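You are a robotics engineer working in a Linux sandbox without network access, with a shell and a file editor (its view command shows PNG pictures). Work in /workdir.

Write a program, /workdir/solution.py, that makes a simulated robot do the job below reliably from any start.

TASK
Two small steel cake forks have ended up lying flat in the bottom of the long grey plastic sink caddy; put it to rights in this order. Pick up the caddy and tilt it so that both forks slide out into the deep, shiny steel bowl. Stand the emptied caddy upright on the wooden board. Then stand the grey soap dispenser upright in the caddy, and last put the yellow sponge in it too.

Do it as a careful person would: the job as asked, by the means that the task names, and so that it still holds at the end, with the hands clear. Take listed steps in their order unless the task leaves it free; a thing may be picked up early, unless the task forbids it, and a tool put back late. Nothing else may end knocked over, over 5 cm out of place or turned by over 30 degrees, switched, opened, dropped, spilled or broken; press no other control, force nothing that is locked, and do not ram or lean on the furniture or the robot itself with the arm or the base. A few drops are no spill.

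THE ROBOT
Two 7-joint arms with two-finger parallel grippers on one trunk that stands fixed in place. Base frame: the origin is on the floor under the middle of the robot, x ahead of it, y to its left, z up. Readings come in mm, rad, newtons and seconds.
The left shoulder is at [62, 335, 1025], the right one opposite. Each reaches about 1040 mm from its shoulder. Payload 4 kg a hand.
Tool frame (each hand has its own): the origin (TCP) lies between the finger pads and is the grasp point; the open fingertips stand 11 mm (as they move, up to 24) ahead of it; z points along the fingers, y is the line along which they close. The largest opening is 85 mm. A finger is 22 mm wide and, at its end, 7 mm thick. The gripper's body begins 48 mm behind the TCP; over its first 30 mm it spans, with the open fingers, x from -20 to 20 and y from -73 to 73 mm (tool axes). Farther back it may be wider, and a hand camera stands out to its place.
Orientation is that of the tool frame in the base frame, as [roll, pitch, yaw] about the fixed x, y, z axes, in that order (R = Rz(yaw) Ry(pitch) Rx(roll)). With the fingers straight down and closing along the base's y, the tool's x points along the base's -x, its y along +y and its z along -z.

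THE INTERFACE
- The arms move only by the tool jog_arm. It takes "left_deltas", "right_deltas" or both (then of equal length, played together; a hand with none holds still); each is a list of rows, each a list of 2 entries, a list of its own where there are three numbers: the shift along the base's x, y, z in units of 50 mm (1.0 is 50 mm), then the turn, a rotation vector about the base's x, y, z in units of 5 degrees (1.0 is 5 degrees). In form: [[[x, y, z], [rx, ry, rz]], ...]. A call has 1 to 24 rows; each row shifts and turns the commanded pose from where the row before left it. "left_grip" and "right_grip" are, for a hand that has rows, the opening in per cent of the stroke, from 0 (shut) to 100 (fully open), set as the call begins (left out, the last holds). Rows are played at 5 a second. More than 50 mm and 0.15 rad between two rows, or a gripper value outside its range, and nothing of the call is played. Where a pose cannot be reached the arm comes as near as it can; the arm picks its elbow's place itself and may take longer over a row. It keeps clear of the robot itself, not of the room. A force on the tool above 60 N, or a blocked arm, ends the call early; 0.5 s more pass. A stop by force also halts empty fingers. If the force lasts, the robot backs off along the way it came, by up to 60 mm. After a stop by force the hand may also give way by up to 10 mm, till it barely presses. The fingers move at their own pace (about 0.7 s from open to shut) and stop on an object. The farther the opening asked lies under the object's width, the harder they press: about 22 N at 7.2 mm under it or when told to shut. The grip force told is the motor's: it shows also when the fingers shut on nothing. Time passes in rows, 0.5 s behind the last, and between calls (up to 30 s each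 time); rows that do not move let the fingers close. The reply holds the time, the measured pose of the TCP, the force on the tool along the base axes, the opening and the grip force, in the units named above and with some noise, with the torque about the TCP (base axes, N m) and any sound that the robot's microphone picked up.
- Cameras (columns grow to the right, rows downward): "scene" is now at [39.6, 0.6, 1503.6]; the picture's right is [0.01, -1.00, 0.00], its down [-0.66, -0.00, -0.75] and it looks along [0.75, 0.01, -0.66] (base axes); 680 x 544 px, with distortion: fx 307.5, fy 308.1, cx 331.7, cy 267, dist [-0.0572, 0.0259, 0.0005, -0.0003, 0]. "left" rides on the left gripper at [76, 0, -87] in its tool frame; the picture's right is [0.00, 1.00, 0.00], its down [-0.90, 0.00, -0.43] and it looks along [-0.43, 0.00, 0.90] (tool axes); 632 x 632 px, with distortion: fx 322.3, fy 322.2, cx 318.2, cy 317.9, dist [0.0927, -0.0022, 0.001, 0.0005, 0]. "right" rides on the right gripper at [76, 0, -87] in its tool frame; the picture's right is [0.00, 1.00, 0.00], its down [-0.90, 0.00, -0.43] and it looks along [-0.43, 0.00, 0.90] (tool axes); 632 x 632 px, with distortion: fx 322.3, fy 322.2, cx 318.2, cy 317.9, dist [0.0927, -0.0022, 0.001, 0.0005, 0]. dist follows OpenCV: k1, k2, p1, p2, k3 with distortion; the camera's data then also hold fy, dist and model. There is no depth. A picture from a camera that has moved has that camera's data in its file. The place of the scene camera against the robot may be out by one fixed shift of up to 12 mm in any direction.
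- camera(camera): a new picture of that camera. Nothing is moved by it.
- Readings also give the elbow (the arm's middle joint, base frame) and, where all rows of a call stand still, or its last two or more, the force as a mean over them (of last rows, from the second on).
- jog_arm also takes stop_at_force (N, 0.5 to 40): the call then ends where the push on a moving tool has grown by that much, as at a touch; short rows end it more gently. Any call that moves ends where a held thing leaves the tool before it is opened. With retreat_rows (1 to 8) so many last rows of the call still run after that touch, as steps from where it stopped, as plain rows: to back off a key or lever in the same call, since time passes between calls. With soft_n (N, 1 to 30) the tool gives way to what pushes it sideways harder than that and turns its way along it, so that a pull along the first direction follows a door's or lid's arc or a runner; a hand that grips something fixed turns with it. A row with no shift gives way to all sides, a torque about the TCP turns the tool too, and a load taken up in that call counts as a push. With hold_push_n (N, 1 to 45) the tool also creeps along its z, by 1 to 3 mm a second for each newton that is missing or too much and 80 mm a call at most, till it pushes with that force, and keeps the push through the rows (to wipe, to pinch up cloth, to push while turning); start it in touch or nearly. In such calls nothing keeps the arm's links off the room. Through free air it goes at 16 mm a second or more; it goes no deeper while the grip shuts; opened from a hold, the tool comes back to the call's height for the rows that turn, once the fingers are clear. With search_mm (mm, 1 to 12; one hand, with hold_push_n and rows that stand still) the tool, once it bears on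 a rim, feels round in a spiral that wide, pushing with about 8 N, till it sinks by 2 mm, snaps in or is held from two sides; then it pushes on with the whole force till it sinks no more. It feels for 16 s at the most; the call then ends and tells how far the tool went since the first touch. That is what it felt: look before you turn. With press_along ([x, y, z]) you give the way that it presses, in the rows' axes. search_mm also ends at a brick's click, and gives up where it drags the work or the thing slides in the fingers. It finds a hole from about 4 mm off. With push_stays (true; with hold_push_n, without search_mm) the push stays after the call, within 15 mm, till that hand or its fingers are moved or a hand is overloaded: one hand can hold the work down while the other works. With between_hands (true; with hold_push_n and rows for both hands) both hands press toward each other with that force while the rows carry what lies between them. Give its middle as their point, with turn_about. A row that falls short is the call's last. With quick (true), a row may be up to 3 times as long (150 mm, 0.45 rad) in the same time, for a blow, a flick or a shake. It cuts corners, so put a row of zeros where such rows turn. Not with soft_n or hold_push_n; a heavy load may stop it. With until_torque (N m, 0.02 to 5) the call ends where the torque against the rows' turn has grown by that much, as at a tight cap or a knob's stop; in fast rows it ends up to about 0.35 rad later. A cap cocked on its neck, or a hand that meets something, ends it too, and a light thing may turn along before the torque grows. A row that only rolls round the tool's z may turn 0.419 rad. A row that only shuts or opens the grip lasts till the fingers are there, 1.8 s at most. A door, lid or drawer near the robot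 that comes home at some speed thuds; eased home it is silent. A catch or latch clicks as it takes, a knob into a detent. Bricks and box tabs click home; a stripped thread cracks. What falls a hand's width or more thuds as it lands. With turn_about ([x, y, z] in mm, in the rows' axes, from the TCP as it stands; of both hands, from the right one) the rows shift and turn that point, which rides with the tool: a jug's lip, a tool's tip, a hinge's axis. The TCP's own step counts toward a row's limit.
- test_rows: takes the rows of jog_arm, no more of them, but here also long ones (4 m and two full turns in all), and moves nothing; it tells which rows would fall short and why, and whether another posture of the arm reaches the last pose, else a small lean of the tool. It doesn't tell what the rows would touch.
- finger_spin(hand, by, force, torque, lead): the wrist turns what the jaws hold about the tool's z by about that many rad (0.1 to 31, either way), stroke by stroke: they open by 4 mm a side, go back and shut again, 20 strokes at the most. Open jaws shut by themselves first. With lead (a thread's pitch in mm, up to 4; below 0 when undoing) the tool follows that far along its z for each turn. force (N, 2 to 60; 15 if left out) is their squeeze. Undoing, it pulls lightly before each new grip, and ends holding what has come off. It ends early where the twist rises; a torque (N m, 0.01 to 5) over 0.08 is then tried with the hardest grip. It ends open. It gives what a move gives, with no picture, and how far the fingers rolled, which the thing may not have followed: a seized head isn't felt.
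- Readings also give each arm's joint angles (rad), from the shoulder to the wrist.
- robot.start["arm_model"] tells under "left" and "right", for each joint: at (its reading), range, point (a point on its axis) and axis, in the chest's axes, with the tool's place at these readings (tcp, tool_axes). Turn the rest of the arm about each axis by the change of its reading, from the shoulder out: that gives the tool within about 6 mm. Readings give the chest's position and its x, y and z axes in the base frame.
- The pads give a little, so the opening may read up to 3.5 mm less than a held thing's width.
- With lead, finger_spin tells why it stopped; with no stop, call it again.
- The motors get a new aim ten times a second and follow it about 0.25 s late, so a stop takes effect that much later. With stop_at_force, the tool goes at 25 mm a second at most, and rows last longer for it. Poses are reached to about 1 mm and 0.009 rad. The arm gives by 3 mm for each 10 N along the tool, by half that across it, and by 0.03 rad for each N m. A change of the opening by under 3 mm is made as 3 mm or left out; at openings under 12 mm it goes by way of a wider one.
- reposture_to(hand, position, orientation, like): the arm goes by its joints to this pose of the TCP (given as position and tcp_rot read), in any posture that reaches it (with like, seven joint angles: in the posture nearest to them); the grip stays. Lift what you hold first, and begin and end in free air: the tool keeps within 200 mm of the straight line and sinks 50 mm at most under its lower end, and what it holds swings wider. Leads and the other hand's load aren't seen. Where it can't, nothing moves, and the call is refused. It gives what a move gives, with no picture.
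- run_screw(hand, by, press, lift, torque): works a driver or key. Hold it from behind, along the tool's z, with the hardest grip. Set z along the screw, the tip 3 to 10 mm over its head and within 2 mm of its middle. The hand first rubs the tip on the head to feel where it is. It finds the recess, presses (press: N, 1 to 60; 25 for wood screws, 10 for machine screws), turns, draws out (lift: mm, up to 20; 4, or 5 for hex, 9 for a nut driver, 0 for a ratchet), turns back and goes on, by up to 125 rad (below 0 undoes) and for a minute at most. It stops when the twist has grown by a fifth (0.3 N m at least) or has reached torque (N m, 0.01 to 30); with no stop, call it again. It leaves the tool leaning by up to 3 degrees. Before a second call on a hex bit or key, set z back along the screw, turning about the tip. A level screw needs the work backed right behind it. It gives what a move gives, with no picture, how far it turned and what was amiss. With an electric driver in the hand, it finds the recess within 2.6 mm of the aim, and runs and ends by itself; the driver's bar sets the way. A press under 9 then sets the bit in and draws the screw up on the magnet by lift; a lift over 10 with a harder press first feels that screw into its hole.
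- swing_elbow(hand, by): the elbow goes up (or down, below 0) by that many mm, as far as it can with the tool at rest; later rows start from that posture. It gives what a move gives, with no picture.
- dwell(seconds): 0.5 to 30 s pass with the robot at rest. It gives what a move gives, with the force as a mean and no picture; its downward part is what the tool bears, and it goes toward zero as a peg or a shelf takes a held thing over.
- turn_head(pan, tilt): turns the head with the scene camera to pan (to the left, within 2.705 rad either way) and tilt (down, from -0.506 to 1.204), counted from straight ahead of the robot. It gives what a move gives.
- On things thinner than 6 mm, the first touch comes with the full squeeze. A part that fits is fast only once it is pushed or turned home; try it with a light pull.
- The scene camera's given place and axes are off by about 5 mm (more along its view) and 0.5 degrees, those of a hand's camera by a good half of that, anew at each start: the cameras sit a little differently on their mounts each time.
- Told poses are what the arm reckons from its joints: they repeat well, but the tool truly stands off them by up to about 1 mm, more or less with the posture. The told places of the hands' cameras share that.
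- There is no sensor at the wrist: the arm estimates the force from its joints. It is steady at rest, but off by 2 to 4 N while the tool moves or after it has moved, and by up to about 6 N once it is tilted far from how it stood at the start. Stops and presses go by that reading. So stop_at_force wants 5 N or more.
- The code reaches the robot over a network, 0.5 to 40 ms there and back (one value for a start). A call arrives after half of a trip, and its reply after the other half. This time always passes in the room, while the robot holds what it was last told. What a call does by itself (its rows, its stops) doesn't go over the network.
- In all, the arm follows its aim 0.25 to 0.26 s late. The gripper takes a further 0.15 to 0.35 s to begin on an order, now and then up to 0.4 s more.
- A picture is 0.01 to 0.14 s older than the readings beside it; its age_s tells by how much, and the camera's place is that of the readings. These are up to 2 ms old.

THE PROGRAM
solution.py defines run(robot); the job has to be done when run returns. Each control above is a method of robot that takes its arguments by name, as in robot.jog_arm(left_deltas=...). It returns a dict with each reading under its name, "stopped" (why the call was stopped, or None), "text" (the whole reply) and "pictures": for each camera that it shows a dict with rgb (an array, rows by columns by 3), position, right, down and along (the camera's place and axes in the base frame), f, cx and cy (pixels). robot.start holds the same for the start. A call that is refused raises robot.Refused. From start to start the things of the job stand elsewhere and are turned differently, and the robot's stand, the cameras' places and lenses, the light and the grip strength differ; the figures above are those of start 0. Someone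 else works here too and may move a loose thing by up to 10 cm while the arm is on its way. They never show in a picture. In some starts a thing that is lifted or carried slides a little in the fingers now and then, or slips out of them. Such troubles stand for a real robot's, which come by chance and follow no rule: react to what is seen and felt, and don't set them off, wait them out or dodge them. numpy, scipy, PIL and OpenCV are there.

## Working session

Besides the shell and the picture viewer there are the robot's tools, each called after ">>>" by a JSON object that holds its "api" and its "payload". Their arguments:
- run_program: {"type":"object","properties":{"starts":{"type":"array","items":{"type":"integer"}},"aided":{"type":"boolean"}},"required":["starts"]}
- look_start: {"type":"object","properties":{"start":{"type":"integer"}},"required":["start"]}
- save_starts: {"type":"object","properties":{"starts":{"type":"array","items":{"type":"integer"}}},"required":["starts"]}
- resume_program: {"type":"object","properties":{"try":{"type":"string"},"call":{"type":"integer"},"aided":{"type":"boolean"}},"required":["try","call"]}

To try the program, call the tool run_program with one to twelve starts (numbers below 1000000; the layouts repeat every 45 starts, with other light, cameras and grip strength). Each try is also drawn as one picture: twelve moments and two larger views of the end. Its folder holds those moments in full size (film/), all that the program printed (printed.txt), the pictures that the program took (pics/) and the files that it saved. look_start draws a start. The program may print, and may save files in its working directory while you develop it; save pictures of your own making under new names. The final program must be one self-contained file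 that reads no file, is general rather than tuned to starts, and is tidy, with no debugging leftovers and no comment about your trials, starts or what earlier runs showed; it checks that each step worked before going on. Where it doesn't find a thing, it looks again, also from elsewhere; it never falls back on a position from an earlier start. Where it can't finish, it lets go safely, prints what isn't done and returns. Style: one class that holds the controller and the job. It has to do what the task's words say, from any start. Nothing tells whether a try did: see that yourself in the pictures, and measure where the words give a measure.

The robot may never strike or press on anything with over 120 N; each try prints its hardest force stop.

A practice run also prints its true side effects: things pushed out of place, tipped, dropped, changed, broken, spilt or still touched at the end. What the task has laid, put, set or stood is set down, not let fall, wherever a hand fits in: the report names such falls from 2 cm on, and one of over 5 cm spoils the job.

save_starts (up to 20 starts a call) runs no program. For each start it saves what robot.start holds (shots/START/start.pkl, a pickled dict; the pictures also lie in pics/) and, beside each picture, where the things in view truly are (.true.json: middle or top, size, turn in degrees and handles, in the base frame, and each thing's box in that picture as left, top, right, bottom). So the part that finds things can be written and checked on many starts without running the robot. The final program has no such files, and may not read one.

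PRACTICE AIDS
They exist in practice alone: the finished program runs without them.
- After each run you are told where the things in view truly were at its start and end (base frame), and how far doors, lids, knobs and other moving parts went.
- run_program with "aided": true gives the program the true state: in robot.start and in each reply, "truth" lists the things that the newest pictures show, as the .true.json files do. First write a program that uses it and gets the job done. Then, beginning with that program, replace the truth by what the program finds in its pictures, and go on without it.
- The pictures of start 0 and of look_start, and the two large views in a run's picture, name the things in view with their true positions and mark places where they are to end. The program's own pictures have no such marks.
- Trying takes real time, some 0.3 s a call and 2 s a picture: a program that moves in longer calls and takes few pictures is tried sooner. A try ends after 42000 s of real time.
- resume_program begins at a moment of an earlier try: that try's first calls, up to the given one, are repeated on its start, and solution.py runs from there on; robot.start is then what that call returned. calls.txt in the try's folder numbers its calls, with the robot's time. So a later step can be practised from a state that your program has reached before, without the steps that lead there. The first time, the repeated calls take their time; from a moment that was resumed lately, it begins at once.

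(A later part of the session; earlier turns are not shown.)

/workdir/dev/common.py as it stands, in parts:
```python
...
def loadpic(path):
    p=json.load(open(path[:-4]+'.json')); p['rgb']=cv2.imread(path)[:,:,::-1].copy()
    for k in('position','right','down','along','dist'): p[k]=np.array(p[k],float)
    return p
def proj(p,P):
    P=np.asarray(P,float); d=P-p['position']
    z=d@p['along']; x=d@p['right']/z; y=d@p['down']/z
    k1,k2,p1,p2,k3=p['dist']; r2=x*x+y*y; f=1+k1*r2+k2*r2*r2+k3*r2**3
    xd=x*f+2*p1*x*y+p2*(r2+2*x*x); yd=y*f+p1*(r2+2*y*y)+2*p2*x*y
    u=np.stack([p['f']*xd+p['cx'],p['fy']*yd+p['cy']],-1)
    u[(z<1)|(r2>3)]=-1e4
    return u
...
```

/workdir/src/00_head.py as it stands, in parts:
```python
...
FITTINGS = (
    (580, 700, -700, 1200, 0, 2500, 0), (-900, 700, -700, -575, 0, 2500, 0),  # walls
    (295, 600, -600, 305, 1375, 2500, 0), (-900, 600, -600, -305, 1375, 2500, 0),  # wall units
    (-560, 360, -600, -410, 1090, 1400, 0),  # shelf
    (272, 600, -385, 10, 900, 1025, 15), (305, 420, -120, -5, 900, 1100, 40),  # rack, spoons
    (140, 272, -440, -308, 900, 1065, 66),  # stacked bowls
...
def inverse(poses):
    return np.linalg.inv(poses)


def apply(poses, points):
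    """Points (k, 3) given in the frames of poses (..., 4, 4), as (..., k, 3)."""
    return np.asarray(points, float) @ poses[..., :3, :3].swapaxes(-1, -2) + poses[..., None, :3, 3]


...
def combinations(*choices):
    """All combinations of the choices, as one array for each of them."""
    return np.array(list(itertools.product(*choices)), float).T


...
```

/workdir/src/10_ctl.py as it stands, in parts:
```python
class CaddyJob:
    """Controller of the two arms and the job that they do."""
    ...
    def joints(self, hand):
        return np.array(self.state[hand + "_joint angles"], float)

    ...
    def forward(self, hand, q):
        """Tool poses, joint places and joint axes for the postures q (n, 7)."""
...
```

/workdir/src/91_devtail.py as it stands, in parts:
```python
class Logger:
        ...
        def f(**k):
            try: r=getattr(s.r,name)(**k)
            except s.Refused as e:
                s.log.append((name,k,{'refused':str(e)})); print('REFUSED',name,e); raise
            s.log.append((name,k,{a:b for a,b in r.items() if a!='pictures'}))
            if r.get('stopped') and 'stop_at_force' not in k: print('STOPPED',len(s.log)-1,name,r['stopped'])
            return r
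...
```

>>> {"api": "run_program", "payload": {"starts": [0,1,8,19,30,16], "aided": true}}

```text
start 0: the program ran to its end; ended at 346 s after 212 calls; force stops 0; side effects: none; picture: runs/008_start0/film.png
truly, at the start (base frame, mm): sink caddy middle [832.0, -47.0, 927.0], turned -150.0 degrees; small steel mixing bowl middle [709.0, 140.0, 956.0], turned -45.0 degrees; cake fork middle [839.0, -59.0, 907.0], turned -150.0 degrees; cake fork middle [825.0, -34.0, 907.0], turned -150.0 degrees; sandwich board middle [589.0, -211.0, 906.0], turned 37.0 degrees; washing-up liquid dispenser middle [848.0, 412.0, 963.0], turned -21.0 degrees; sink caddy top [832.0, -47.0, 906.0], turned -150.0 degrees; dish sponge middle [827.0, -191.0, 915.0]
truly, at the end (base frame, mm): sink caddy middle [586.0, -209.0, 939.0], turned -143.0 degrees; small steel mixing bowl middle [709.0, 140.0, 956.0], turned -45.0 degrees; cake fork middle [736.0, 125.0, 959.0], turned 113.0 degrees; cake fork middle [723.0, 143.0, 953.0], turned -156.0 degrees; sandwich board middle [589.0, -211.0, 906.0], turned 37.0 degrees; washing-up liquid dispenser middle [543.0, -242.0, 980.0], turned -38.0 degrees; sink caddy top [586.0, -209.0, 918.0], turned -143.0 degrees; dish sponge middle [815.0, -176.0, 915.0]; soap pump middle [534.0, -254.0, 1072.0], slid to -0.0 (shut 0.0, open 14.0); blue dish cloth middle [252.0, 559.0, 916.0], its own corners [[170.0, 519.0, 901.0], [274.0, 482.0, 902.0], [372.0, 554.0, 901.0], [201.0, 667.0, 924.0]], 51% lying open; water glass middle [580.0, -453.0, 963.0], turned -20.0 degrees; black patterned coffee cup middle [377.0, -641.0, 931.0], turned -26.0 degrees; tap spout middle [675.0, 533.0, 1117.0], turned to 0.0 degrees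 (shut -35.0, open 50.0); glass water jug middle [572.0, -580.0, 1008.0], turned -155.0 degrees; black patterned coffee saucer middle [370.0, -638.0, 908.0], turned -45.0 degrees
truly, parts that move: tap spout turns from -35 (shut) to 50 (open) degrees: 0 at the start, 0 to 0 on the way, 0 at the end; soap pump slides from 0 (shut) to 14 (open) mm: -0 at the start, -0 to -0 on the way, -0 at the end; kitchen tap lever turns from 0 (shut) to 48 (open) degrees: -0 at the start, -0 to -0 on the way, -0 at the end; corner drawer slides from 0 (shut) to 379 (open) mm: 0 at the start, 0 to 0 on the way, 0 at the end; plate wall cupboard door turns from 0 (shut) to 92 (open) degrees: 0 at the start, 0 to 0 on the way, 0 at the end; spice wall cupboard door turns from 0 (shut) to 92 (open) degrees: 0 at the start, 0 to 0 on the way, 0 at the end; corner wall cupboard door turns from 0 (shut) to 92 (open) degrees: 0 at the start, 0 to 0 on the way, 0 at the end
grasp caddy left 10 [98. -0. 45.] 135.0
 width 7.2 21.8
  load caddy [-3.  1. -4.] tilt 1.0 5 w 6.1
 pour [4.] [90]
  load caddy [-2. -4.  1.] tilt 73.0 76 w 6.1
  load caddy [-2. -4.  1.] tilt 88.0 91 w 6.1
  load caddy [-2. -3.  3.] tilt 118.0 121 w 6.1
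 deliver [3.]
  load caddy [-3.  2.  3.] tilt 0.0 3 w 6.1
 down -1.7 None [1.8, -0.9, 2.4]
grasp dispenser left 10 [ 0.  0. 72.] 120.0
 width 55.3 21.5
  load dispenser [-0.  1. -0.] tilt 0.0 0 w 55.3
 deliver [10.]
  load dispenser [-0.  0.  0.] tilt 0.0 0 w 55.3
 down 0.3 None [4.1, 3.1, 0.8]
grasp sponge left 12 [ 0.  0. 30.] 124.0
Trying again: the fingers missed the sponge.
grasp sponge right 10 [ 0.  0. 30.] 134.0
Trying again: the fingers missed the sponge.
grasp sponge right 12 [ 0.  0. 30.] 134.0
Trying again: the fingers missed the sponge.
STOPPED 149 reposture_to stopped (right hand): the arm was blocked; the commanded pose is now the measured one
grasp sponge left 12 [ 0.  0. 30.] 124.0
Trying again: the fingers missed the sponge.
grasp sponge left 12 [ 0.  0. 30.] 124.0
Trying again: the fingers missed the sponge.
grasp sponge right 11 [ 0.  0. 30.] 134.0
Trying again: the fingers missed the sponge.
Not done: the sponge is not in its place

start 1: the program ran to its end; ended at 336 s after 206 calls; force stops 0; side effects: none; picture: runs/008_start1/film.png
truly, at the start (base frame, mm): sink caddy middle [540.0, -636.0, 927.0], turned -102.0 degrees; small steel mixing bowl middle [518.0, -412.0, 956.0], turned -3.0 degrees; cake fork middle [554.0, -639.0, 907.0], turned -102.0 degrees; sandwich board middle [211.0, -588.0, 906.0], turned -15.0 degrees; washing-up liquid dispenser middle [892.0, -343.0, 962.0], turned -175.0 degrees; dish sponge middle [400.0, -720.0, 915.0]; hob spark button middle [505.0, 375.0, 964.0], slid to -0.0 (shut 0.0, open 3.0); front left hob knob middle [585.0, 375.0, 970.0], turned to 0.0 degrees (shut 0.0, open 160.0); blue dish cloth middle [524.0, 217.0, 916.0], its own corners [[437.0, 247.0, 901.0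], [485.0, 147.0, 902.0], [604.0, 129.0, 901.0], [564.0, 329.0, 924.0]], 51% lying open; steel soup pot lid middle [605.0, 555.0, 1089.0], turned -90.0 degrees; back left hob knob middle [670.0, 375.0, 970.0], turned to 0.0 degrees (shut 0.0, open 160.0); steel soup pot middle [605.0, 555.0, 1027.0], turned -90.0 degrees; front right hob knob middle [755.0, 375.0, 970.0], turned to 0.0 degrees (shut 0.0, open 160.0); hob drawer middle [626.0, 379.0, 764.0], slid to 0.0 (shut 0.0, open 379.0)
truly, at the end (base frame, mm): sink caddy middle [212.0, -587.0, 939.0], turned -180.0 degrees; small steel mixing bowl middle [518.0, -412.0, 956.0], turned -3.0 degrees; cake fork middle [503.0, -418.0, 953.0], turned -172.0 degrees; cake fork middle [500.0, -406.0, 953.0], turned -175.0 degrees; sandwich board middle [211.0, -588.0, 906.0], turned -15.0 degrees; washing-up liquid dispenser middle [158.0, -587.0, 980.0], turned -165.0 degrees; sink caddy top [212.0, -587.0, 918.0], turned -180.0 degrees; dish sponge middle [408.0, -719.0, 915.0]; soap pump middle [154.0, -572.0, 1072.0], slid to -0.0 (shut 0.0, open 14.0); hob spark button middle [505.0, 375.0, 964.0], slid to -0.0 (shut 0.0, open 3.0); front left hob knob middle [585.0, 375.0, 970.0], turned to 0.0 degrees (shut 0.0, open 160.0); steel soup pot lid middle [605.0, 555.0, 1089.0], turned -90.0 degrees; steel soup pot middle [605.0, 555.0, 1027.0], turned -90.0 degrees; blue dish cloth middle [524.0, 217.0, 916.0], its own corners [[437.0, 247.0, 901.0], [485.0, 147.0, 902.0], [604.0, 129.0, 901.0], [564.0, 329.0, 924.0]], 51% lying open; back left hob knob middle [670.0, 375.0, 970.0], turned to 0.0 degrees (shut 0.0, open 160.0)
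truly, parts that move: hob spark button slides from 0 (shut) to 3 (open) mm: -0 at the start, -0 to -0 on the way, -0 at the end; front left hob knob turns from 0 (shut) to 160 (open) degrees: 0 at the start, 0 to 0 on the way, 0 at the end; back left hob knob turns from 0 (shut) to 160 (open) degrees: 0 at the start, 0 to 0 on the way, 0 at the end; front right hob knob turns from 0 (shut) to 160 (open) degrees: 0 at the start, 0 to 0 on the way, 0 at the end; hob drawer slides from 0 (shut) to 379 (open) mm: 0 at the start, 0 to 0 on the way, 0 at the end; tap spout turns from -35 (shut) to 50 (open) degrees: 0 at the start, 0 to 0 on the way, 0 at the end; soap pump slides from 0 (shut) to 14 (open) mm: -0 at the start, -0 to -0 on the way, -0 at the end; kitchen tap lever turns from 0 (shut) to 48 (open) degrees: -0 at the start, -0 to -0 on the way, -0 at the end
grasp caddy right 7 [-55. -41.  43.] 165.0
 width 5.9 21.5
  load caddy [-0.  0.  1.] tilt 1.0 4 w 5.9
 pour [6.] [240]
  load caddy [-1.  1. -1.] tilt 72.0 72 w 5.9
  load caddy [-1.  1. -1.] tilt 88.0 88 w 5.9
  load caddy [-1.  1. -1.] tilt 118.0 118 w 5.9
 deliver [5.]
  load caddy [1. 1. 0.] tilt 0.0 3 w 5.9
 down -0.2 stopped in row 8 (right hand): the force on the tool changed by as much as was asked; the commanded pose now lies on the row's line, as far along as the tool got [-0.7, -0.7, 0.2]
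grasp dispenser right 12 [ 0.  0. 72.] 110.0
 width 54.8 21.7
  load dispenser [1. 1. 0.] tilt 0.0 0 w 54.8
 deliver [12.]
  load dispenser [ 0. -1. -0.] tilt 0.0 0 w 54.8
 down -0.2 stopped in row 8 (right hand): the force on the tool changed by as much as was asked; the commanded pose now lies on the row's line, as far along as the tool got [-0.6, 1.9, 0.4]
grasp sponge right 7 [ 0.  0. 30.] 180.0
Trying again: the fingers missed the sponge.
STOPPED 110 jog_arm stopped in row 4 (right hand): the arm was blocked (forearm on something outside); the commanded pose is now the measured one
grasp sponge right 7 [ 0.  0. 30.] 180.0
Trying again: the fingers missed the sponge.
STOPPED 128 jog_arm stopped in row 5 (right hand): the arm was blocked (forearm on something outside); the commanded pose is now the measured one
grasp sponge right 7 [ 0.  0. 30.] 180.0
Trying again: the fingers missed the sponge.
STOPPED 146 jog_arm stopped in row 4 (right hand): the arm was blocked (forearm on something outside); the commanded pose is now the measured one
grasp sponge right 7 [ 0.  0. 30.] 180.0
Trying again: the fingers missed the sponge.
STOPPED 164 jog_arm stopped in row 4 (right hand): the arm was blocked (forearm on something outside); the commanded pose is now the measured one
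grasp sponge right 7 [ 0.  0. 30.] 180.0
Trying again: the fingers missed the sponge.
STOPPED 182 jog_arm stopped in row 4 (right hand): the arm was blocked; the commanded pose is now the measured one
grasp sponge right 7 [ 0.  0. 30.] 180.0
Trying again: the fingers missed the sponge.
STOPPED 200 jog_arm stopped in row 4 (right hand): the arm was blocked; the commanded pose is now the measured one
Not done: the sponge is not in its place

start 8: the program ran to its end; ended at 328 s after 208 calls; force stops 0; side effects: none; picture: runs/008_start8/film.png
truly, at the start (base frame, mm): sink caddy middle [887.0, -65.0, 927.0], turned 5.0 degrees; small steel mixing bowl middle [681.0, 117.0, 956.0], turned 40.0 degrees; cake fork middle [885.0, -51.0, 907.0], turned 5.0 degrees; cake fork middle [888.0, -79.0, 907.0], turned 5.0 degrees; sandwich board middle [647.0, -233.0, 906.0], turned 66.0 degrees; washing-up liquid dispenser middle [841.0, 416.0, 963.0], turned -124.0 degrees; sink caddy top [887.0, -65.0, 906.0], turned 5.0 degrees; dish sponge middle [827.0, -191.0, 915.0]
truly, at the end (base frame, mm): sink caddy middle [648.0, -232.0, 939.0], turned -69.0 degrees; small steel mixing bowl middle [681.0, 117.0, 956.0], turned 40.0 degrees; cake fork middle [646.0, 143.0, 964.0], turned 101.0 degrees; cake fork middle [677.0, 130.0, 952.0], turned 99.0 degrees; sandwich board middle [647.0, -233.0, 906.0], turned 66.0 degrees; washing-up liquid dispenser middle [667.0, -283.0, 980.0], turned 141.0 degrees; sink caddy top [648.0, -232.0, 918.0], turned -69.0 degrees; dish sponge middle [791.0, -156.0, 928.0]; blue dish cloth middle [252.0, 559.0, 916.0], its own corners [[170.0, 519.0, 901.0], [274.0, 482.0, 902.0], [372.0, 554.0, 901.0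], [201.0, 667.0, 924.0]], 51% lying open; water glass middle [580.0, -453.0, 963.0], turned -20.0 degrees; soap pump middle [676.0, -271.0, 1072.0], slid to -0.0 (shut 0.0, open 14.0); black patterned coffee cup middle [377.0, -641.0, 931.0], turned -26.0 degrees; tap spout middle [675.0, 533.0, 1117.0], turned to 0.0 degrees (shut -35.0, open 50.0); glass water jug middle [572.0, -580.0, 1008.0], turned -155.0 degrees; black patterned coffee saucer middle [370.0, -638.0, 908.0], turned -45.0 degrees
truly, parts that move: tap spout turns from -35 (shut) to 50 (open) degrees: 0 at the start, 0 to 0 on the way, 0 at the end; soap pump slides from 0 (shut) to 14 (open) mm: -0 at the start, -0 to -0 on the way, -0 at the end; kitchen tap lever turns from 0 (shut) to 48 (open) degrees: -0 at the start, -0 to -0 on the way, -0 at the end
grasp caddy left 18 [-55.  41.  45.] 135.0
 width 6.0 40.8
  load caddy [-0.  1.  1.] tilt 1.0 4 w 6.0
 pour [18.] [120]
  load caddy [-2. -0.  1.] tilt 74.0 74 w 6.0
  load caddy [-3.  0.  0.] tilt 88.0 88 w 6.0
  load caddy [-2.  0. -0.] tilt 118.0 118 w 6.0
 deliver [7.]
  load caddy [2. 1. 1.] tilt 0.0 4 w 6.0
 down -0.1 None [0.6, -1.8, 5.7]
grasp dispenser left 12 [ 0.  0. 72.] 120.0
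 width 55.1 41.6
  load dispenser [-0.  1. -0.] tilt 0.0 0 w 55.1
 deliver [12.]
  load dispenser [-0.  0. -0.] tilt 0.0 0 w 55.1
 down -0.3 None [1.9, -0.1, 3.2]
grasp sponge left 24 [ 0.  0. 30.] 124.0
Trying again: the fingers missed the sponge.
grasp sponge right 11 [ 0.  0. 30.] 156.0
Trying again: the fingers missed the sponge.
grasp sponge right 11 [ 0.  0. 30.] 156.0
Trying again: the fingers missed the sponge.
grasp sponge right 11 [ 0.  0. 30.] 156.0
Trying again: the fingers missed the sponge.
grasp sponge right 11 [ 0.  0. 30.] 156.0
Trying again: the fingers missed the sponge.
grasp sponge right 11 [ 0.  0. 30.] 156.0
Trying again: the fingers missed the sponge.
Not done: the sponge is not in its place

start 19: the program ran to its end; ended at 368 s after 223 calls; force stops 0; side effects: none; picture: runs/008_start19/film.png
truly, at the start (base frame, mm): sink caddy middle [926.0, -19.0, 927.0], turned -43.0 degrees; small steel mixing bowl middle [682.0, 140.0, 956.0], turned -13.0 degrees; cake fork middle [935.0, -9.0, 907.0], turned -43.0 degrees; sandwich board middle [625.0, -253.0, 906.0], turned -60.0 degrees; washing-up liquid dispenser middle [818.0, 531.0, 962.0], turned -115.0 degrees; sink caddy top [926.0, -19.0, 906.0], turned -43.0 degrees; dish sponge middle [827.0, -191.0, 915.0]
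truly, at the end (base frame, mm): sink caddy middle [624.0, -253.0, 939.0], turned -60.0 degrees; small steel mixing bowl middle [682.0, 140.0, 956.0], turned -13.0 degrees; cake fork middle [666.0, 137.0, 952.0], turned -169.0 degrees; cake fork middle [635.0, 150.0, 966.0], turned 180.0 degrees; sandwich board middle [625.0, -253.0, 906.0], turned -60.0 degrees; washing-up liquid dispenser middle [597.0, -206.0, 980.0], turned -180.0 degrees; sink caddy top [624.0, -253.0, 918.0], turned -60.0 degrees; dish sponge middle [788.0, -216.0, 915.0]; soap pump middle [597.0, -191.0, 1072.0], slid to -0.0 (shut 0.0, open 14.0); blue dish cloth middle [252.0, 559.0, 916.0], its own corners [[170.0, 519.0, 901.0], [274.0, 482.0, 902.0], [372.0, 554.0, 901.0], [201.0, 667.0, 924.0]], 51% lying open; water glass middle [580.0, -453.0, 963.0], turned -20.0 degrees; black patterned coffee cup middle [377.0, -641.0, 931.0], turned -26.0 degrees; tap spout middle [675.0, 533.0, 1117.0], turned to 0.0 degrees (shut -35.0, open 50.0); glass water jug middle [572.0, -580.0, 1008.0], turned -155.0 degrees; black patterned coffee saucer middle [370.0, -638.0, 908.0], turned -45.0 degrees
truly, parts that move: tap spout turns from -35 (shut) to 50 (open) degrees: 0 at the start, 0 to 0 on the way, 0 at the end; soap pump slides from 0 (shut) to 14 (open) mm: -0 at the start, -0 to -0 on the way, -0 at the end; kitchen tap lever turns from 0 (shut) to 48 (open) degrees: -0 at the start, -0 to -0 on the way, -0 at the end; corner drawer slides from 0 (shut) to 379 (open) mm: 0 at the start, 0 to 0 on the way, 0 at the end; plate wall cupboard door turns from 0 (shut) to 92 (open) degrees: 0 at the start, 0 to 0 on the way, 0 at the end
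grasp caddy left 15 [-55. -41.  45.] 135.0
 width 6.0 20.2
  load caddy [-1. -2.  2.] tilt 1.0 4 w 6.0
 pour [13.] [210]
  load caddy [-2.  0.  1.] tilt 74.0 73 w 6.0
  load caddy [-2.  1.  0.] tilt 88.0 88 w 6.0
  load caddy [-2.  1. -1.] tilt 118.0 118 w 6.0
 deliver [3.]
  load caddy [-2. -1.  1.] tilt 0.0 4 w 6.0
 down -0.5 None [-0.3, -0.8, 3.1]
grasp dispenser left 42 [  0.   0. 124.] 110.0
 width 25.5 20.8
  load dispenser [-0. -0. -2.] tilt 0.0 0 w 23.7
 deliver [11.]
  load dispenser [-0.  0. -0.] tilt 0.0 0 w 23.7
 down 0.0 None [-2.1, 0.3, 5.4]
grasp sponge right 26 [ 0.  0. 30.] 144.0
Trying again: the fingers missed the sponge.
grasp sponge right 10 [ 0.  0. 30.] 144.0
Trying again: the fingers missed the sponge.
grasp sponge right 9 [ 0.  0. 30.] 144.0
Trying again: the fingers missed the sponge.
grasp sponge right 10 [ 0.  0. 30.] 144.0
Trying again: the fingers missed the sponge.
grasp sponge right 9 [ 0.  0. 30.] 144.0
Trying again: the fingers missed the sponge.
grasp sponge right 9 [ 0.  0. 30.] 144.0
Trying again: the fingers missed the sponge.
Not done: the sponge is not in its place

start 30: the program ran to its end; ended at 318 s after 199 calls; force stops 0; side effects: none; picture: runs/008_start30/film.png
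truly, at the start (base frame, mm): sink caddy middle [574.0, -608.0, 927.0], turned -3.0 degrees; small steel mixing bowl middle [586.0, -395.0, 956.0], turned 7.0 degrees; cake fork middle [575.0, -594.0, 907.0], turned -3.0 degrees; cake fork middle [573.0, -622.0, 907.0], turned -3.0 degrees; sandwich board middle [272.0, -643.0, 906.0], turned 165.0 degrees; washing-up liquid dispenser middle [722.0, -408.0, 962.0], turned 0.0 degrees; dish sponge middle [450.0, -720.0, 915.0]; hob spark button middle [555.0, 375.0, 964.0], slid to -0.0 (shut 0.0, open 3.0); front left hob knob middle [635.0, 375.0, 970.0], turned to 0.0 degrees (shut 0.0, open 160.0); blue dish cloth middle [574.0, 217.0, 916.0], its own corners [[487.0, 247.0, 901.0], [535.0, 147.0, 902.0], [654.0, 129.0, 901.0], [614.0, 329.0, 924.0]], 51% lying open; steel soup pot lid middle [655.0, 555.0, 1089.0], turned -90.0 degrees; steel soup pot middle [655.0, 555.0, 1027.0], turned -90.0 degrees; back left hob knob middle [720.0, 375.0, 970.0], turned to 0.0 degrees (shut 0.0, open 160.0)
truly, at the end (base frame, mm): sink caddy middle [273.0, -639.0, 939.0], turned 180.0 degrees; small steel mixing bowl middle [588.0, -393.0, 956.0], turned 7.0 degrees; cake fork middle [578.0, -408.0, 953.0], turned -138.0 degrees; cake fork middle [591.0, -406.0, 953.0], turned -86.0 degrees; sandwich board middle [272.0, -643.0, 906.0], turned 165.0 degrees; washing-up liquid dispenser middle [219.0, -639.0, 980.0], turned -120.0 degrees; sink caddy top [273.0, -639.0, 918.0], turned 180.0 degrees; dish sponge middle [454.0, -663.0, 915.0]; soap pump middle [205.0, -632.0, 1072.0], slid to -0.0 (shut 0.0, open 14.0); front left hob knob middle [635.0, 375.0, 970.0], turned to 0.0 degrees (shut 0.0, open 160.0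); blue dish cloth middle [574.0, 217.0, 916.0], its own corners [[487.0, 247.0, 901.0], [535.0, 147.0, 902.0], [654.0, 129.0, 901.0], [614.0, 329.0, 924.0]], 51% lying open; steel soup pot middle [655.0, 555.0, 1027.0], turned -90.0 degrees; back left hob knob middle [720.0, 375.0, 970.0], turned to 0.0 degrees (shut 0.0, open 160.0)
truly, parts that move: hob spark button slides from 0 (shut) to 3 (open) mm: -0 at the start, -0 to -0 on the way, -0 at the end; front left hob knob turns from 0 (shut) to 160 (open) degrees: 0 at the start, 0 to 0 on the way, 0 at the end; back left hob knob turns from 0 (shut) to 160 (open) degrees: 0 at the start, 0 to 0 on the way, 0 at the end; soap pump slides from 0 (shut) to 14 (open) mm: -0 at the start, -0 to -0 on the way, -0 at the end; tap spout turns from -35 (shut) to 50 (open) degrees: 0 at the start, 0 to 0 on the way, 0 at the end; kitchen tap lever turns from 0 (shut) to 48 (open) degrees: -0 at the start, -0 to -0 on the way, -0 at the end; corner drawer slides from 0 (shut) to 379 (open) mm: 0 at the start, 0 to 0 on the way, 0 at the end
grasp caddy right 7 [-55. -41.  43.] 155.0
 width 6.0 33.6
  load caddy [-0. -3.  2.] tilt 1.0 4 w 6.0
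 pour [7.] [225]
  load caddy [-4.  1. -0.] tilt 75.0 74 w 6.0
  load caddy [-3.  2. -0.] tilt 88.0 88 w 6.0
  load caddy [-4.  2. -1.] tilt 118.0 118 w 6.0
 deliver [5.]
  load caddy [0. 3. 2.] tilt 0.0 3 w 6.0
 down -0.3 stopped in row 8 (right hand): the force on the tool changed by as much as was asked; the commanded pose now lies on the row's line, as far along as the tool got [-0.9, -0.5, 1.8]
grasp dispenser right 28 [ 0.  0. 72.] 140.0
 width 54.4 34.3
  load dispenser [1. 0. 0.] tilt 0.0 0 w 54.4
 deliver [12.]
  load dispenser [0. 1. 1.] tilt 0.0 0 w 54.4
 down 0.4 stopped in row 8 (right hand): the force on the tool changed by as much as was asked; the commanded pose now lies on the row's line, as far along as the tool got [0.0, 0.1, 0.8]
grasp sponge right 7 [ 0.  0. 30.] 180.0
Trying again: the fingers missed the sponge.
STOPPED 103 jog_arm stopped in row 5 (right hand): the arm was blocked (forearm on something outside); the commanded pose is now the measured one
grasp sponge right 7 [ 0.  0. 30.] 180.0
Trying again: the fingers missed the sponge.
STOPPED 121 jog_arm stopped in row 4 (right hand): the arm was blocked; the commanded pose is now the measured one
grasp sponge right 7 [ 0.  0. 30.] 168.0
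Trying again: the fingers missed the sponge.
grasp sponge right 7 [ 0.  0. 30.] 168.0
Trying again: the fingers missed the sponge.
grasp sponge right 7 [ 0.  0. 30.] 168.0
Trying again: the fingers missed the sponge.
grasp sponge right 7 [ 0.  0. 30.] 168.0
Trying again: the fingers missed the sponge.
Not done: the sponge is not in its place

start 16: the program ran to its end; ended at 314 s after 198 calls; force stops 0; side effects: none; picture: runs/008_start16/film.png
truly, at the start (base frame, mm): sink caddy middle [470.0, -590.0, 927.0], turned 32.0 degrees; small steel mixing bowl middle [570.0, -364.0, 956.0], turned 96.0 degrees; cake fork middle [477.0, -602.0, 907.0], turned 32.0 degrees; sandwich board middle [234.0, -617.0, 906.0], turned -111.0 degrees; washing-up liquid dispenser middle [910.0, -361.0, 962.0], turned -123.0 degrees; dish sponge middle [400.0, -720.0, 915.0]; hob spark button middle [505.0, 375.0, 964.0], slid to -0.0 (shut 0.0, open 3.0); front left hob knob middle [585.0, 375.0, 970.0], turned to 0.0 degrees (shut 0.0, open 160.0); blue dish cloth middle [524.0, 217.0, 916.0], its own corners [[437.0, 247.0, 901.0], [485.0, 147.0, 902.0], [604.0, 129.0, 901.0], [564.0, 329.0, 924.0]], 51% lying open; steel soup pot lid middle [605.0, 555.0, 1089.0], turned -90.0 degrees; back left hob knob middle [670.0, 375.0, 970.0], turned to 0.0 degrees (shut 0.0, open 160.0); steel soup pot middle [605.0, 555.0, 1027.0], turned -90.0 degrees; front right hob knob middle [755.0, 375.0, 970.0], turned to 0.0 degrees (shut 0.0, open 160.0); hob drawer middle [626.0, 379.0, 764.0], slid to 0.0 (shut 0.0, open 379.0)
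truly, at the end (base frame, mm): sink caddy middle [235.0, -617.0, 939.0], turned -111.0 degrees; small steel mixing bowl middle [556.0, -365.0, 956.0], turned 74.0 degrees; cake fork middle [541.0, -376.0, 953.0], turned -123.0 degrees; cake fork middle [548.0, -377.0, 953.0], turned -121.0 degrees; sandwich board middle [234.0, -617.0, 906.0], turned -111.0 degrees; washing-up liquid dispenser middle [252.0, -569.0, 980.0], turned 117.0 degrees; sink caddy top [235.0, -617.0, 918.0], turned -111.0 degrees; dish sponge middle [312.0, -735.0, 915.0]; soap pump middle [266.0, -562.0, 1072.0], slid to -0.0 (shut 0.0, open 14.0); hob spark button middle [505.0, 375.0, 964.0], slid to -0.0 (shut 0.0, open 3.0); steel soup pot lid middle [605.0, 555.0, 1089.0], turned -90.0 degrees; blue dish cloth middle [524.0, 217.0, 916.0], its own corners [[437.0, 247.0, 901.0], [485.0, 147.0, 902.0], [604.0, 129.0, 901.0], [564.0, 329.0, 924.0]], 51% lying open; back left hob knob middle [670.0, 375.0, 970.0], turned to 0.0 degrees (shut 0.0, open 160.0)
truly, parts that move: hob spark button slides from 0 (shut) to 3 (open) mm: -0 at the start, -0 to -0 on the way, -0 at the end; front left hob knob turns from 0 (shut) to 160 (open) degrees: 0 at the start, 0 to 0 on the way, 0 at the end; back left hob knob turns from 0 (shut) to 160 (open) degrees: 0 at the start, 0 to 0 on the way, 0 at the end; front right hob knob turns from 0 (shut) to 160 (open) degrees: 0 at the start, 0 to 0 on the way, 0 at the end; hob drawer slides from 0 (shut) to 379 (open) mm: 0 at the start, 0 to 0 on the way, 0 at the end; tap spout turns from -35 (shut) to 50 (open) degrees: 0 at the start, 0 to 0 on the way, 0 at the end; soap pump slides from 0 (shut) to 14 (open) mm: -0 at the start, -0 to -0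 on the way, -0 at the end; corner drawer slides from 0 (shut) to 379 (open) mm: 0 at the start, 0 to 0 on the way, 0 at the end
grasp caddy right 5 [-55.  41.  43.] 155.0
 width 6.0 39.6
  load caddy [-1.  0.  2.] tilt 1.0 4 w 6.0
 pour [5.] [225]
  load caddy [-0. -2.  0.] tilt 77.0 77 w 6.0
  load caddy [ 0. -2. -0.] tilt 88.0 88 w 6.0
  load caddy [-1. -1. -1.] tilt 118.0 118 w 6.0
 deliver [3.]
  load caddy [ 1. -1.  1.] tilt 0.0 4 w 6.0
 down 0.4 stopped in row 8 (right hand): the force on the tool changed by as much as was asked; the commanded pose now lies on the row's line, as far along as the tool got [-3.2, 0.8, 0.4]
grasp dispenser right 11 [ 0.  0. 72.] 120.0
 width 54.7 40.9
  load dispenser [-0. -1.  0.] tilt 0.0 0 w 54.7
 deliver [11.]
  load dispenser [ 1. -1. -7.] tilt 0.0 2 w 54.7
 down 1.3 stopped in row 8 (right hand): the force on the tool changed by as much as was asked; the commanded pose now lies on the row's line, as far along as the tool got [-1.2, -0.5, -0.6]
grasp sponge right 9 [ 0.  0. 30.] 168.0
Trying again: the fingers missed the sponge.
STOPPED 104 jog_arm stopped in row 1 (right hand): the arm was blocked (forearm on something outside); the commanded pose is now the measured one
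grasp sponge right 21 [ 0.  0. 30.] 180.0
Trying again: the fingers missed the sponge.
grasp sponge right 21 [ 0.  0. 30.] 180.0
Trying again: the fingers missed the sponge.
grasp sponge right 20 [ 0.  0. 30.] 180.0
Trying again: the fingers missed the sponge.
STOPPED 157 jog_arm stopped in row 4 (right hand): the arm was blocked; the commanded pose is now the measured one
grasp sponge right 20 [ 0.  0. 30.] 180.0
Trying again: the fingers missed the sponge.
grasp sponge right 22 [ 0.  0. 30.] 168.0
Trying again: the fingers missed the sponge.
Not done: the sponge is not in its place
```

```bash
cd /workdir; export OMP_NUM_THREADS=1; cat > dev/lg.py <<'E'
from common import *
exec(''.join(open(W+'/src/'+f).read() for f in('00_head.py','10_ctl.py','20_plan.py')))
def load(run):
    log,notes=pickle.load(open(f'{W}/runs/{run}/log.pkl','rb')); return log,notes
def job_of(log):
    class R: pass
    R.start=log[0][2]; return CaddyJob(R)
if __name__=='__main__':
    log,notes=load(sys.argv[1]); j=job_of(log); room=[n['room'] for n in notes.values() if n['room'] is not None][-1]
    for i in range(int(sys.argv[2]),int(sys.argv[3])+1):
        n,k,r=log[i]
        if n=='camera': print(i,'camera',k['camera'],notes.get(i,{}).get('stack')); continue
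        h=k.get('hand') or ('left' if 'left_deltas' in k else 'right')
        if h+'_position' not in r: print(i,n,r); continue
        j.state=r; _,P,_=j.forward(h,j.joints(h)[None]); f=lambda p:apply(inverse(room),[p])[0].round().astype(int)
        print(i,n,h[0],len(k.get(h+'_deltas',[])),'tcp',f(r[h+'_position']),'wrist',f(P[0,5]),'elb',f(P[0,3]),'w',r[h+'_grip_width'],r[h+'_grip_force'],'F',r[h+'_force'],(r['stopped'] or '')[:30])
E
cd dev; python3 lg.py 008_start1 102 112; echo; python3 lg.py 008_start0 146 150; echo;  python3 lg.py 008_start16 98 105;  python3 - <<'E'
from lg import *
for run in('008_start16','008_start30'):
  log,notes=load(run); last=None
  for i,(n,k,r) in enumerate(log):
    for t in r.get('truth',[]):
        if t['name'].startswith('small steel') and (t['centre'],t['yaw'])!=last: last=(t['centre'],t['yaw']); print(run,i,n,last,notes.get(i,{}).get('stack'))
E
```

```text
102 jog_arm r 1 tcp [   3 -240 1029] wrist [   3 -244 1338] elb [-297 -155 1312] w 79.9 0.0 F [1.0, -1.1, -0.5] 
103 camera right ['pick_up', 'errand', 'run', 'run', '_run_code']
104 jog_arm r 3 tcp [   4 -240  972] wrist [   2 -240 1280] elb [-305 -172 1294] w 79.9 0.1 F [-0.2, -0.9, -0.4] 
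105 camera right ['pick_up', 'errand', 'run', 'run', '_run_code']
106 jog_arm r 9 tcp [   2 -240  929] wrist [   4 -240 1238] elb [-303 -183 1280] w 79.9 0.1 F [0.3, 0.1, 1.2] 
107 jog_arm r 4 tcp [   3 -240  930] wrist [   4 -240 1239] elb [-303 -183 1280] w 36.0 5.3 F [0.3, -0.3, 3.4] 
108 jog_arm r 4 tcp [   3 -240  930] wrist [   4 -240 1239] elb [-303 -183 1280] w 51.2 0.1 F [0.5, -0.3, 0.9] 
109 jog_arm r 5 tcp [   3 -240  990] wrist [   4 -240 1300] elb [-302 -166 1301] w 51.2 0.0 F [0.0, -0.4, -1.6] 
110 jog_arm r 4 tcp [   1 -228 1041] wrist [   6 -231 1351] elb [-296 -150 1318] w 51.2 0.1 F [-0.4, 0.0, 0.2] stopped in row 4 (right hand):
111 jog_arm r 4 tcp [   1 -228 1041] wrist [   6 -231 1351] elb [-296 -150 1318] w 85.1 0.1 F [-0.3, 0.0, 0.1] 
112 reposture_to r 0 tcp [ -17  -92 1167] wrist [ -11  -24 1468] elb [-305   82 1439] w 85.1 0.1 F [0.2, -1.2, -1.3] 

146 jog_arm r 5 tcp [   4 -190 1092] wrist [  17   31 1308] elb [-266  100 1191] w 50.4 0.0 F [0.1, 0.6, -1.8] 
147 jog_arm r 4 tcp [   4 -190 1092] wrist [  18   30 1308] elb [-266  100 1191] w 85.1 0.0 F [0.2, 0.7, -1.8] 
148 reposture_to r 0 tcp [  26 -263 1355] wrist [ -58   31 1408] elb [-344  120 1314] w 85.1 0.1 F [0.0, -3.8, -0.3] 
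149 reposture_to r 0 tcp [ 134 -243 1263] wrist [ -40   13 1289] elb [-336  118 1304] w 85.1 0.1 F [2.2, -2.2, -3.5] stopped (right hand): the arm 
150 reposture_to r 0 tcp [ 145 -163 1262] wrist [-128  -27 1312] elb [-406  110 1363] w 85.1 0.0 F [-2.1, 0.8, -2.2] 

98 camera right ['pick_up', 'errand', 'run', 'run', '_run_code']
99 jog_arm r 8 tcp [   3 -241  930] wrist [  68 -241 1233] elb [ -71   25 1326] w 80.5 0.1 F [-2.3, 1.3, 0.2] 
100 jog_arm r 4 tcp [   3 -241  932] wrist [  68 -240 1234] elb [ -71   26 1327] w 34.5 6.1 F [-1.4, 1.8, 1.9] 
101 jog_arm r 4 tcp [   4 -241  930] wrist [  68 -240 1233] elb [ -70   26 1326] w 49.9 2.5 F [-1.4, 0.9, 0.2] 
102 jog_arm r 5 tcp [  15 -241  989] wrist [  80 -239 1292] elb [ -79   28 1335] w 49.7 2.1 F [-0.7, 0.7, 0.0] 
103 jog_arm r 5 tcp [  17 -238 1112] wrist [  80 -239 1414] elb [ -97   10 1341] w 49.7 2.4 F [-1.7, 0.0, 1.1] 
104 jog_arm r 4 tcp [  18 -238 1112] wrist [  81 -238 1415] elb [ -97   10 1341] w 66.5 0.0 F [-2.2, 0.0, 0.3] stopped in row 1 (right hand):
105 reposture_to r 0 tcp [   3  -54 1234] wrist [ -22  -22 1540] elb [-282  124 1441] w 85.1 0.0 F [-0.8, 0.0, -0.1] 
008_start16 0 start ([570.0, -364.0, 956.0], 96.0) None
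008_start16 73 jog_arm ([556.0, -365.0, 956.0], 74.0) None
008_start30 0 start ([586.0, -395.0, 956.0], 7.0) None
008_start30 45 jog_arm ([588.0, -393.0, 956.0], 7.0) None
```

```bash
cd /workdir/dev; export OMP_NUM_THREADS=1; ls ../runs/008_start0/pics | grep png | head -12 | tr '\n' ' '; cat > ov.py <<'E'
from lg import *
def wire(im,p,frame,bounds,c,sc):
    for b in bounds:
        V=combinations(b[0:2],b[2:4],b[4:6]).T
        for i in range(8):
            for k in(1,2,4):
                if not i&k:
                    P=apply(frame,np.linspace(V[i],V[i|k],60)); u=proj(p,P); u=u[u[:,0]>-5000]
                    if len(u)>1: cv2.polylines(im,[((u+.5)*sc).astype(np.int32)],False,c,1)
if __name__=='__main__':
    ims=[]
    for a in sys.argv[1:]:
        run,f=a.split('/'); log,notes=load(run); room=[n['room'] for n in notes.values()][-1]
        p=loadpic(f'{W}/runs/{run}/pics/{f}.png'); im=cv2.resize(p['rgb'][:,:,::-1],None,fx=2,fy=2,interpolation=cv2.INTER_CUBIC)
        wire(im,p,room,[(295,600,-305,305,1375,2100,0),(-900,295,-600,-305,1375,2100,0),FITTINGS[4]],(0,0,255),2); ims.append(im[:620])
    cv2.imwrite(W+'/pics/z.png',np.vstack(ims))
E
python3 - <<'E'
from lg import *
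log,notes=load('008_start0')
for i in(147,148,149,150): print(log[i][1].get('like') and np.round(log[i][1]['like'],2),log[i][2]['right_joint angles'],log[i][2]['time_s'],log[i][2]['left_position'],log[i][2]['stopped'])
print([i for i in notes if notes[i]['camera']=='scene'])
log,notes=load('008_start1');print([i for i in notes if notes[i]['camera']=='scene'])
E
```

```text
000_left.png 000_right.png 000_scene.png 006_scene.png 007_left.png 008_right.png 012_left.png 017_right.png 022_left.png 032_left.png 034_left.png 039_left.png None [0.527, 1.161, 0.154, 0.028, -2.508, -1.7, 1.979] 240.9 [300.2, 359.9, 1240.1] None
[ 0.54  0.81  0.19  0.47 -2.11 -1.05  1.89] [0.524, 0.81, 0.134, 0.459, -2.063, -1.068, 1.895] 243.6 [300.3, 359.9, 1240.1] None
[ 0.55  0.45  0.23  0.91 -1.71 -0.4   1.81] [0.525, 0.841, 0.145, 0.782, -1.761, -0.611, 1.798] 245.7 [301.4, 359.7, 1239.1] stopped (right hand): the arm was blocked; the commanded pose is now the measured one
[ 0.43  0.63  0.15  1.1  -1.48  0.03  1.62] [0.422, 0.634, 0.129, 1.105, -1.452, 0.017, 1.6] 248.9 [299.7, 360.1, 1240.6] None
[5, 34, 47, 58, 75, 89, 109, 129, 154, 172, 190, 210]
[8, 33, 46, 59, 78, 96, 114, 132, 150, 168, 186, 204]
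```

```bash
cd /workdir/dev; export OMP_NUM_THREADS=1; python3 ov.py 008_start0/006_scene 008_start1/009_scene
```

```text
Traceback (most recent call last):
  File "/workdir/dev/ov.py", line 14, in <module>
    p=loadpic(f'{W}/runs/{run}/pics/{f}.png'); im=cv2.resize(p['rgb'][:,:,::-1],None,fx=2,fy=2,interpolation=cv2.INTER_CUBIC)
  File "/workdir/dev/common.py", line 19, in loadpic
    p=json.load(open(path[:-4]+'.json')); p['rgb']=cv2.imread(path)[:,:,::-1].copy()
                ~~~~^^^^^^^^^^^^^^^^^^^
FileNotFoundError: [Errno 2] No such file or directory: '/workdir/runs/008_start1/pics/009_scene.json'
```

View /workdir/pics/z.png

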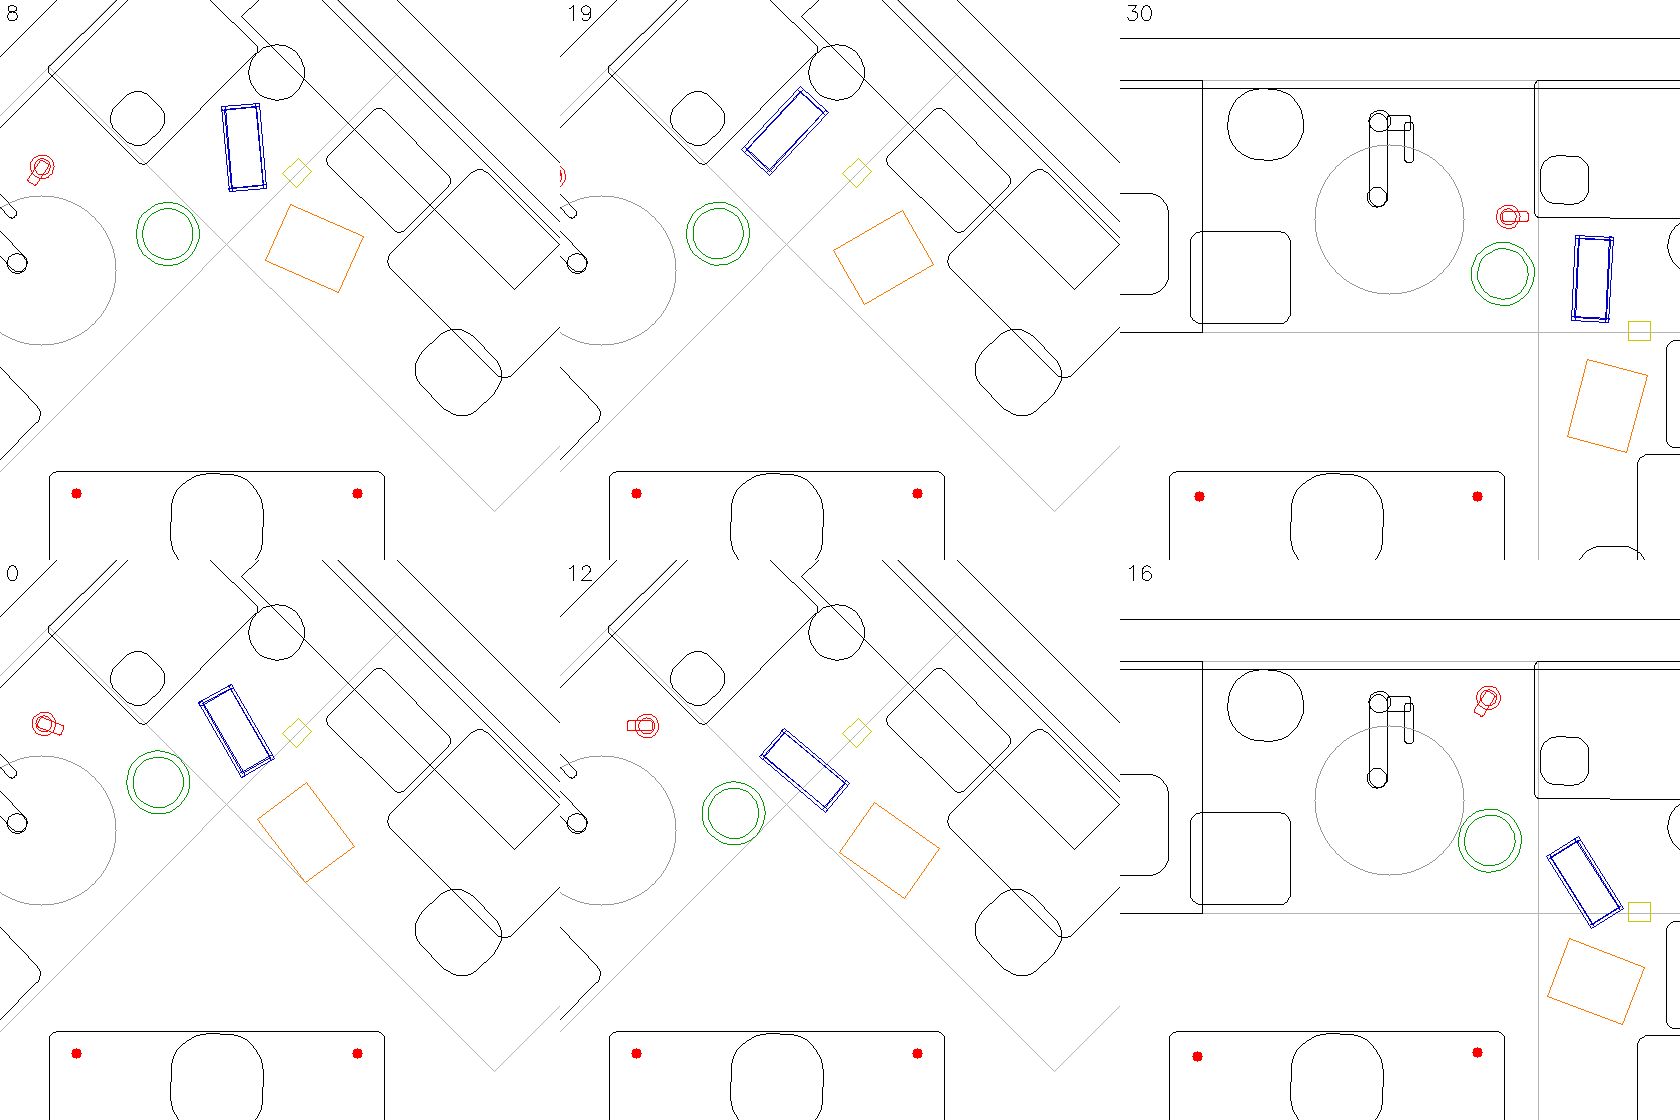

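```bash
cd /workdir/dev; export OMP_NUM_THREADS=1; ls ../runs/008_start1/pics | grep scene.png | tr '\n' ' '; f=$(ls ../runs/008_start1/pics | grep scene.png | sed -n 2p); python3 ov.py 008_start0/006_scene 008_start1/${f%.png} && echo ok
```

```text
000_scene.png 011_scene.png 041_scene.png 056_scene.png 072_scene.png 095_scene.png 117_scene.png 138_scene.png 158_scene.png 178_scene.png 198_scene.png 217_scene.png 236_scene.png ok
```

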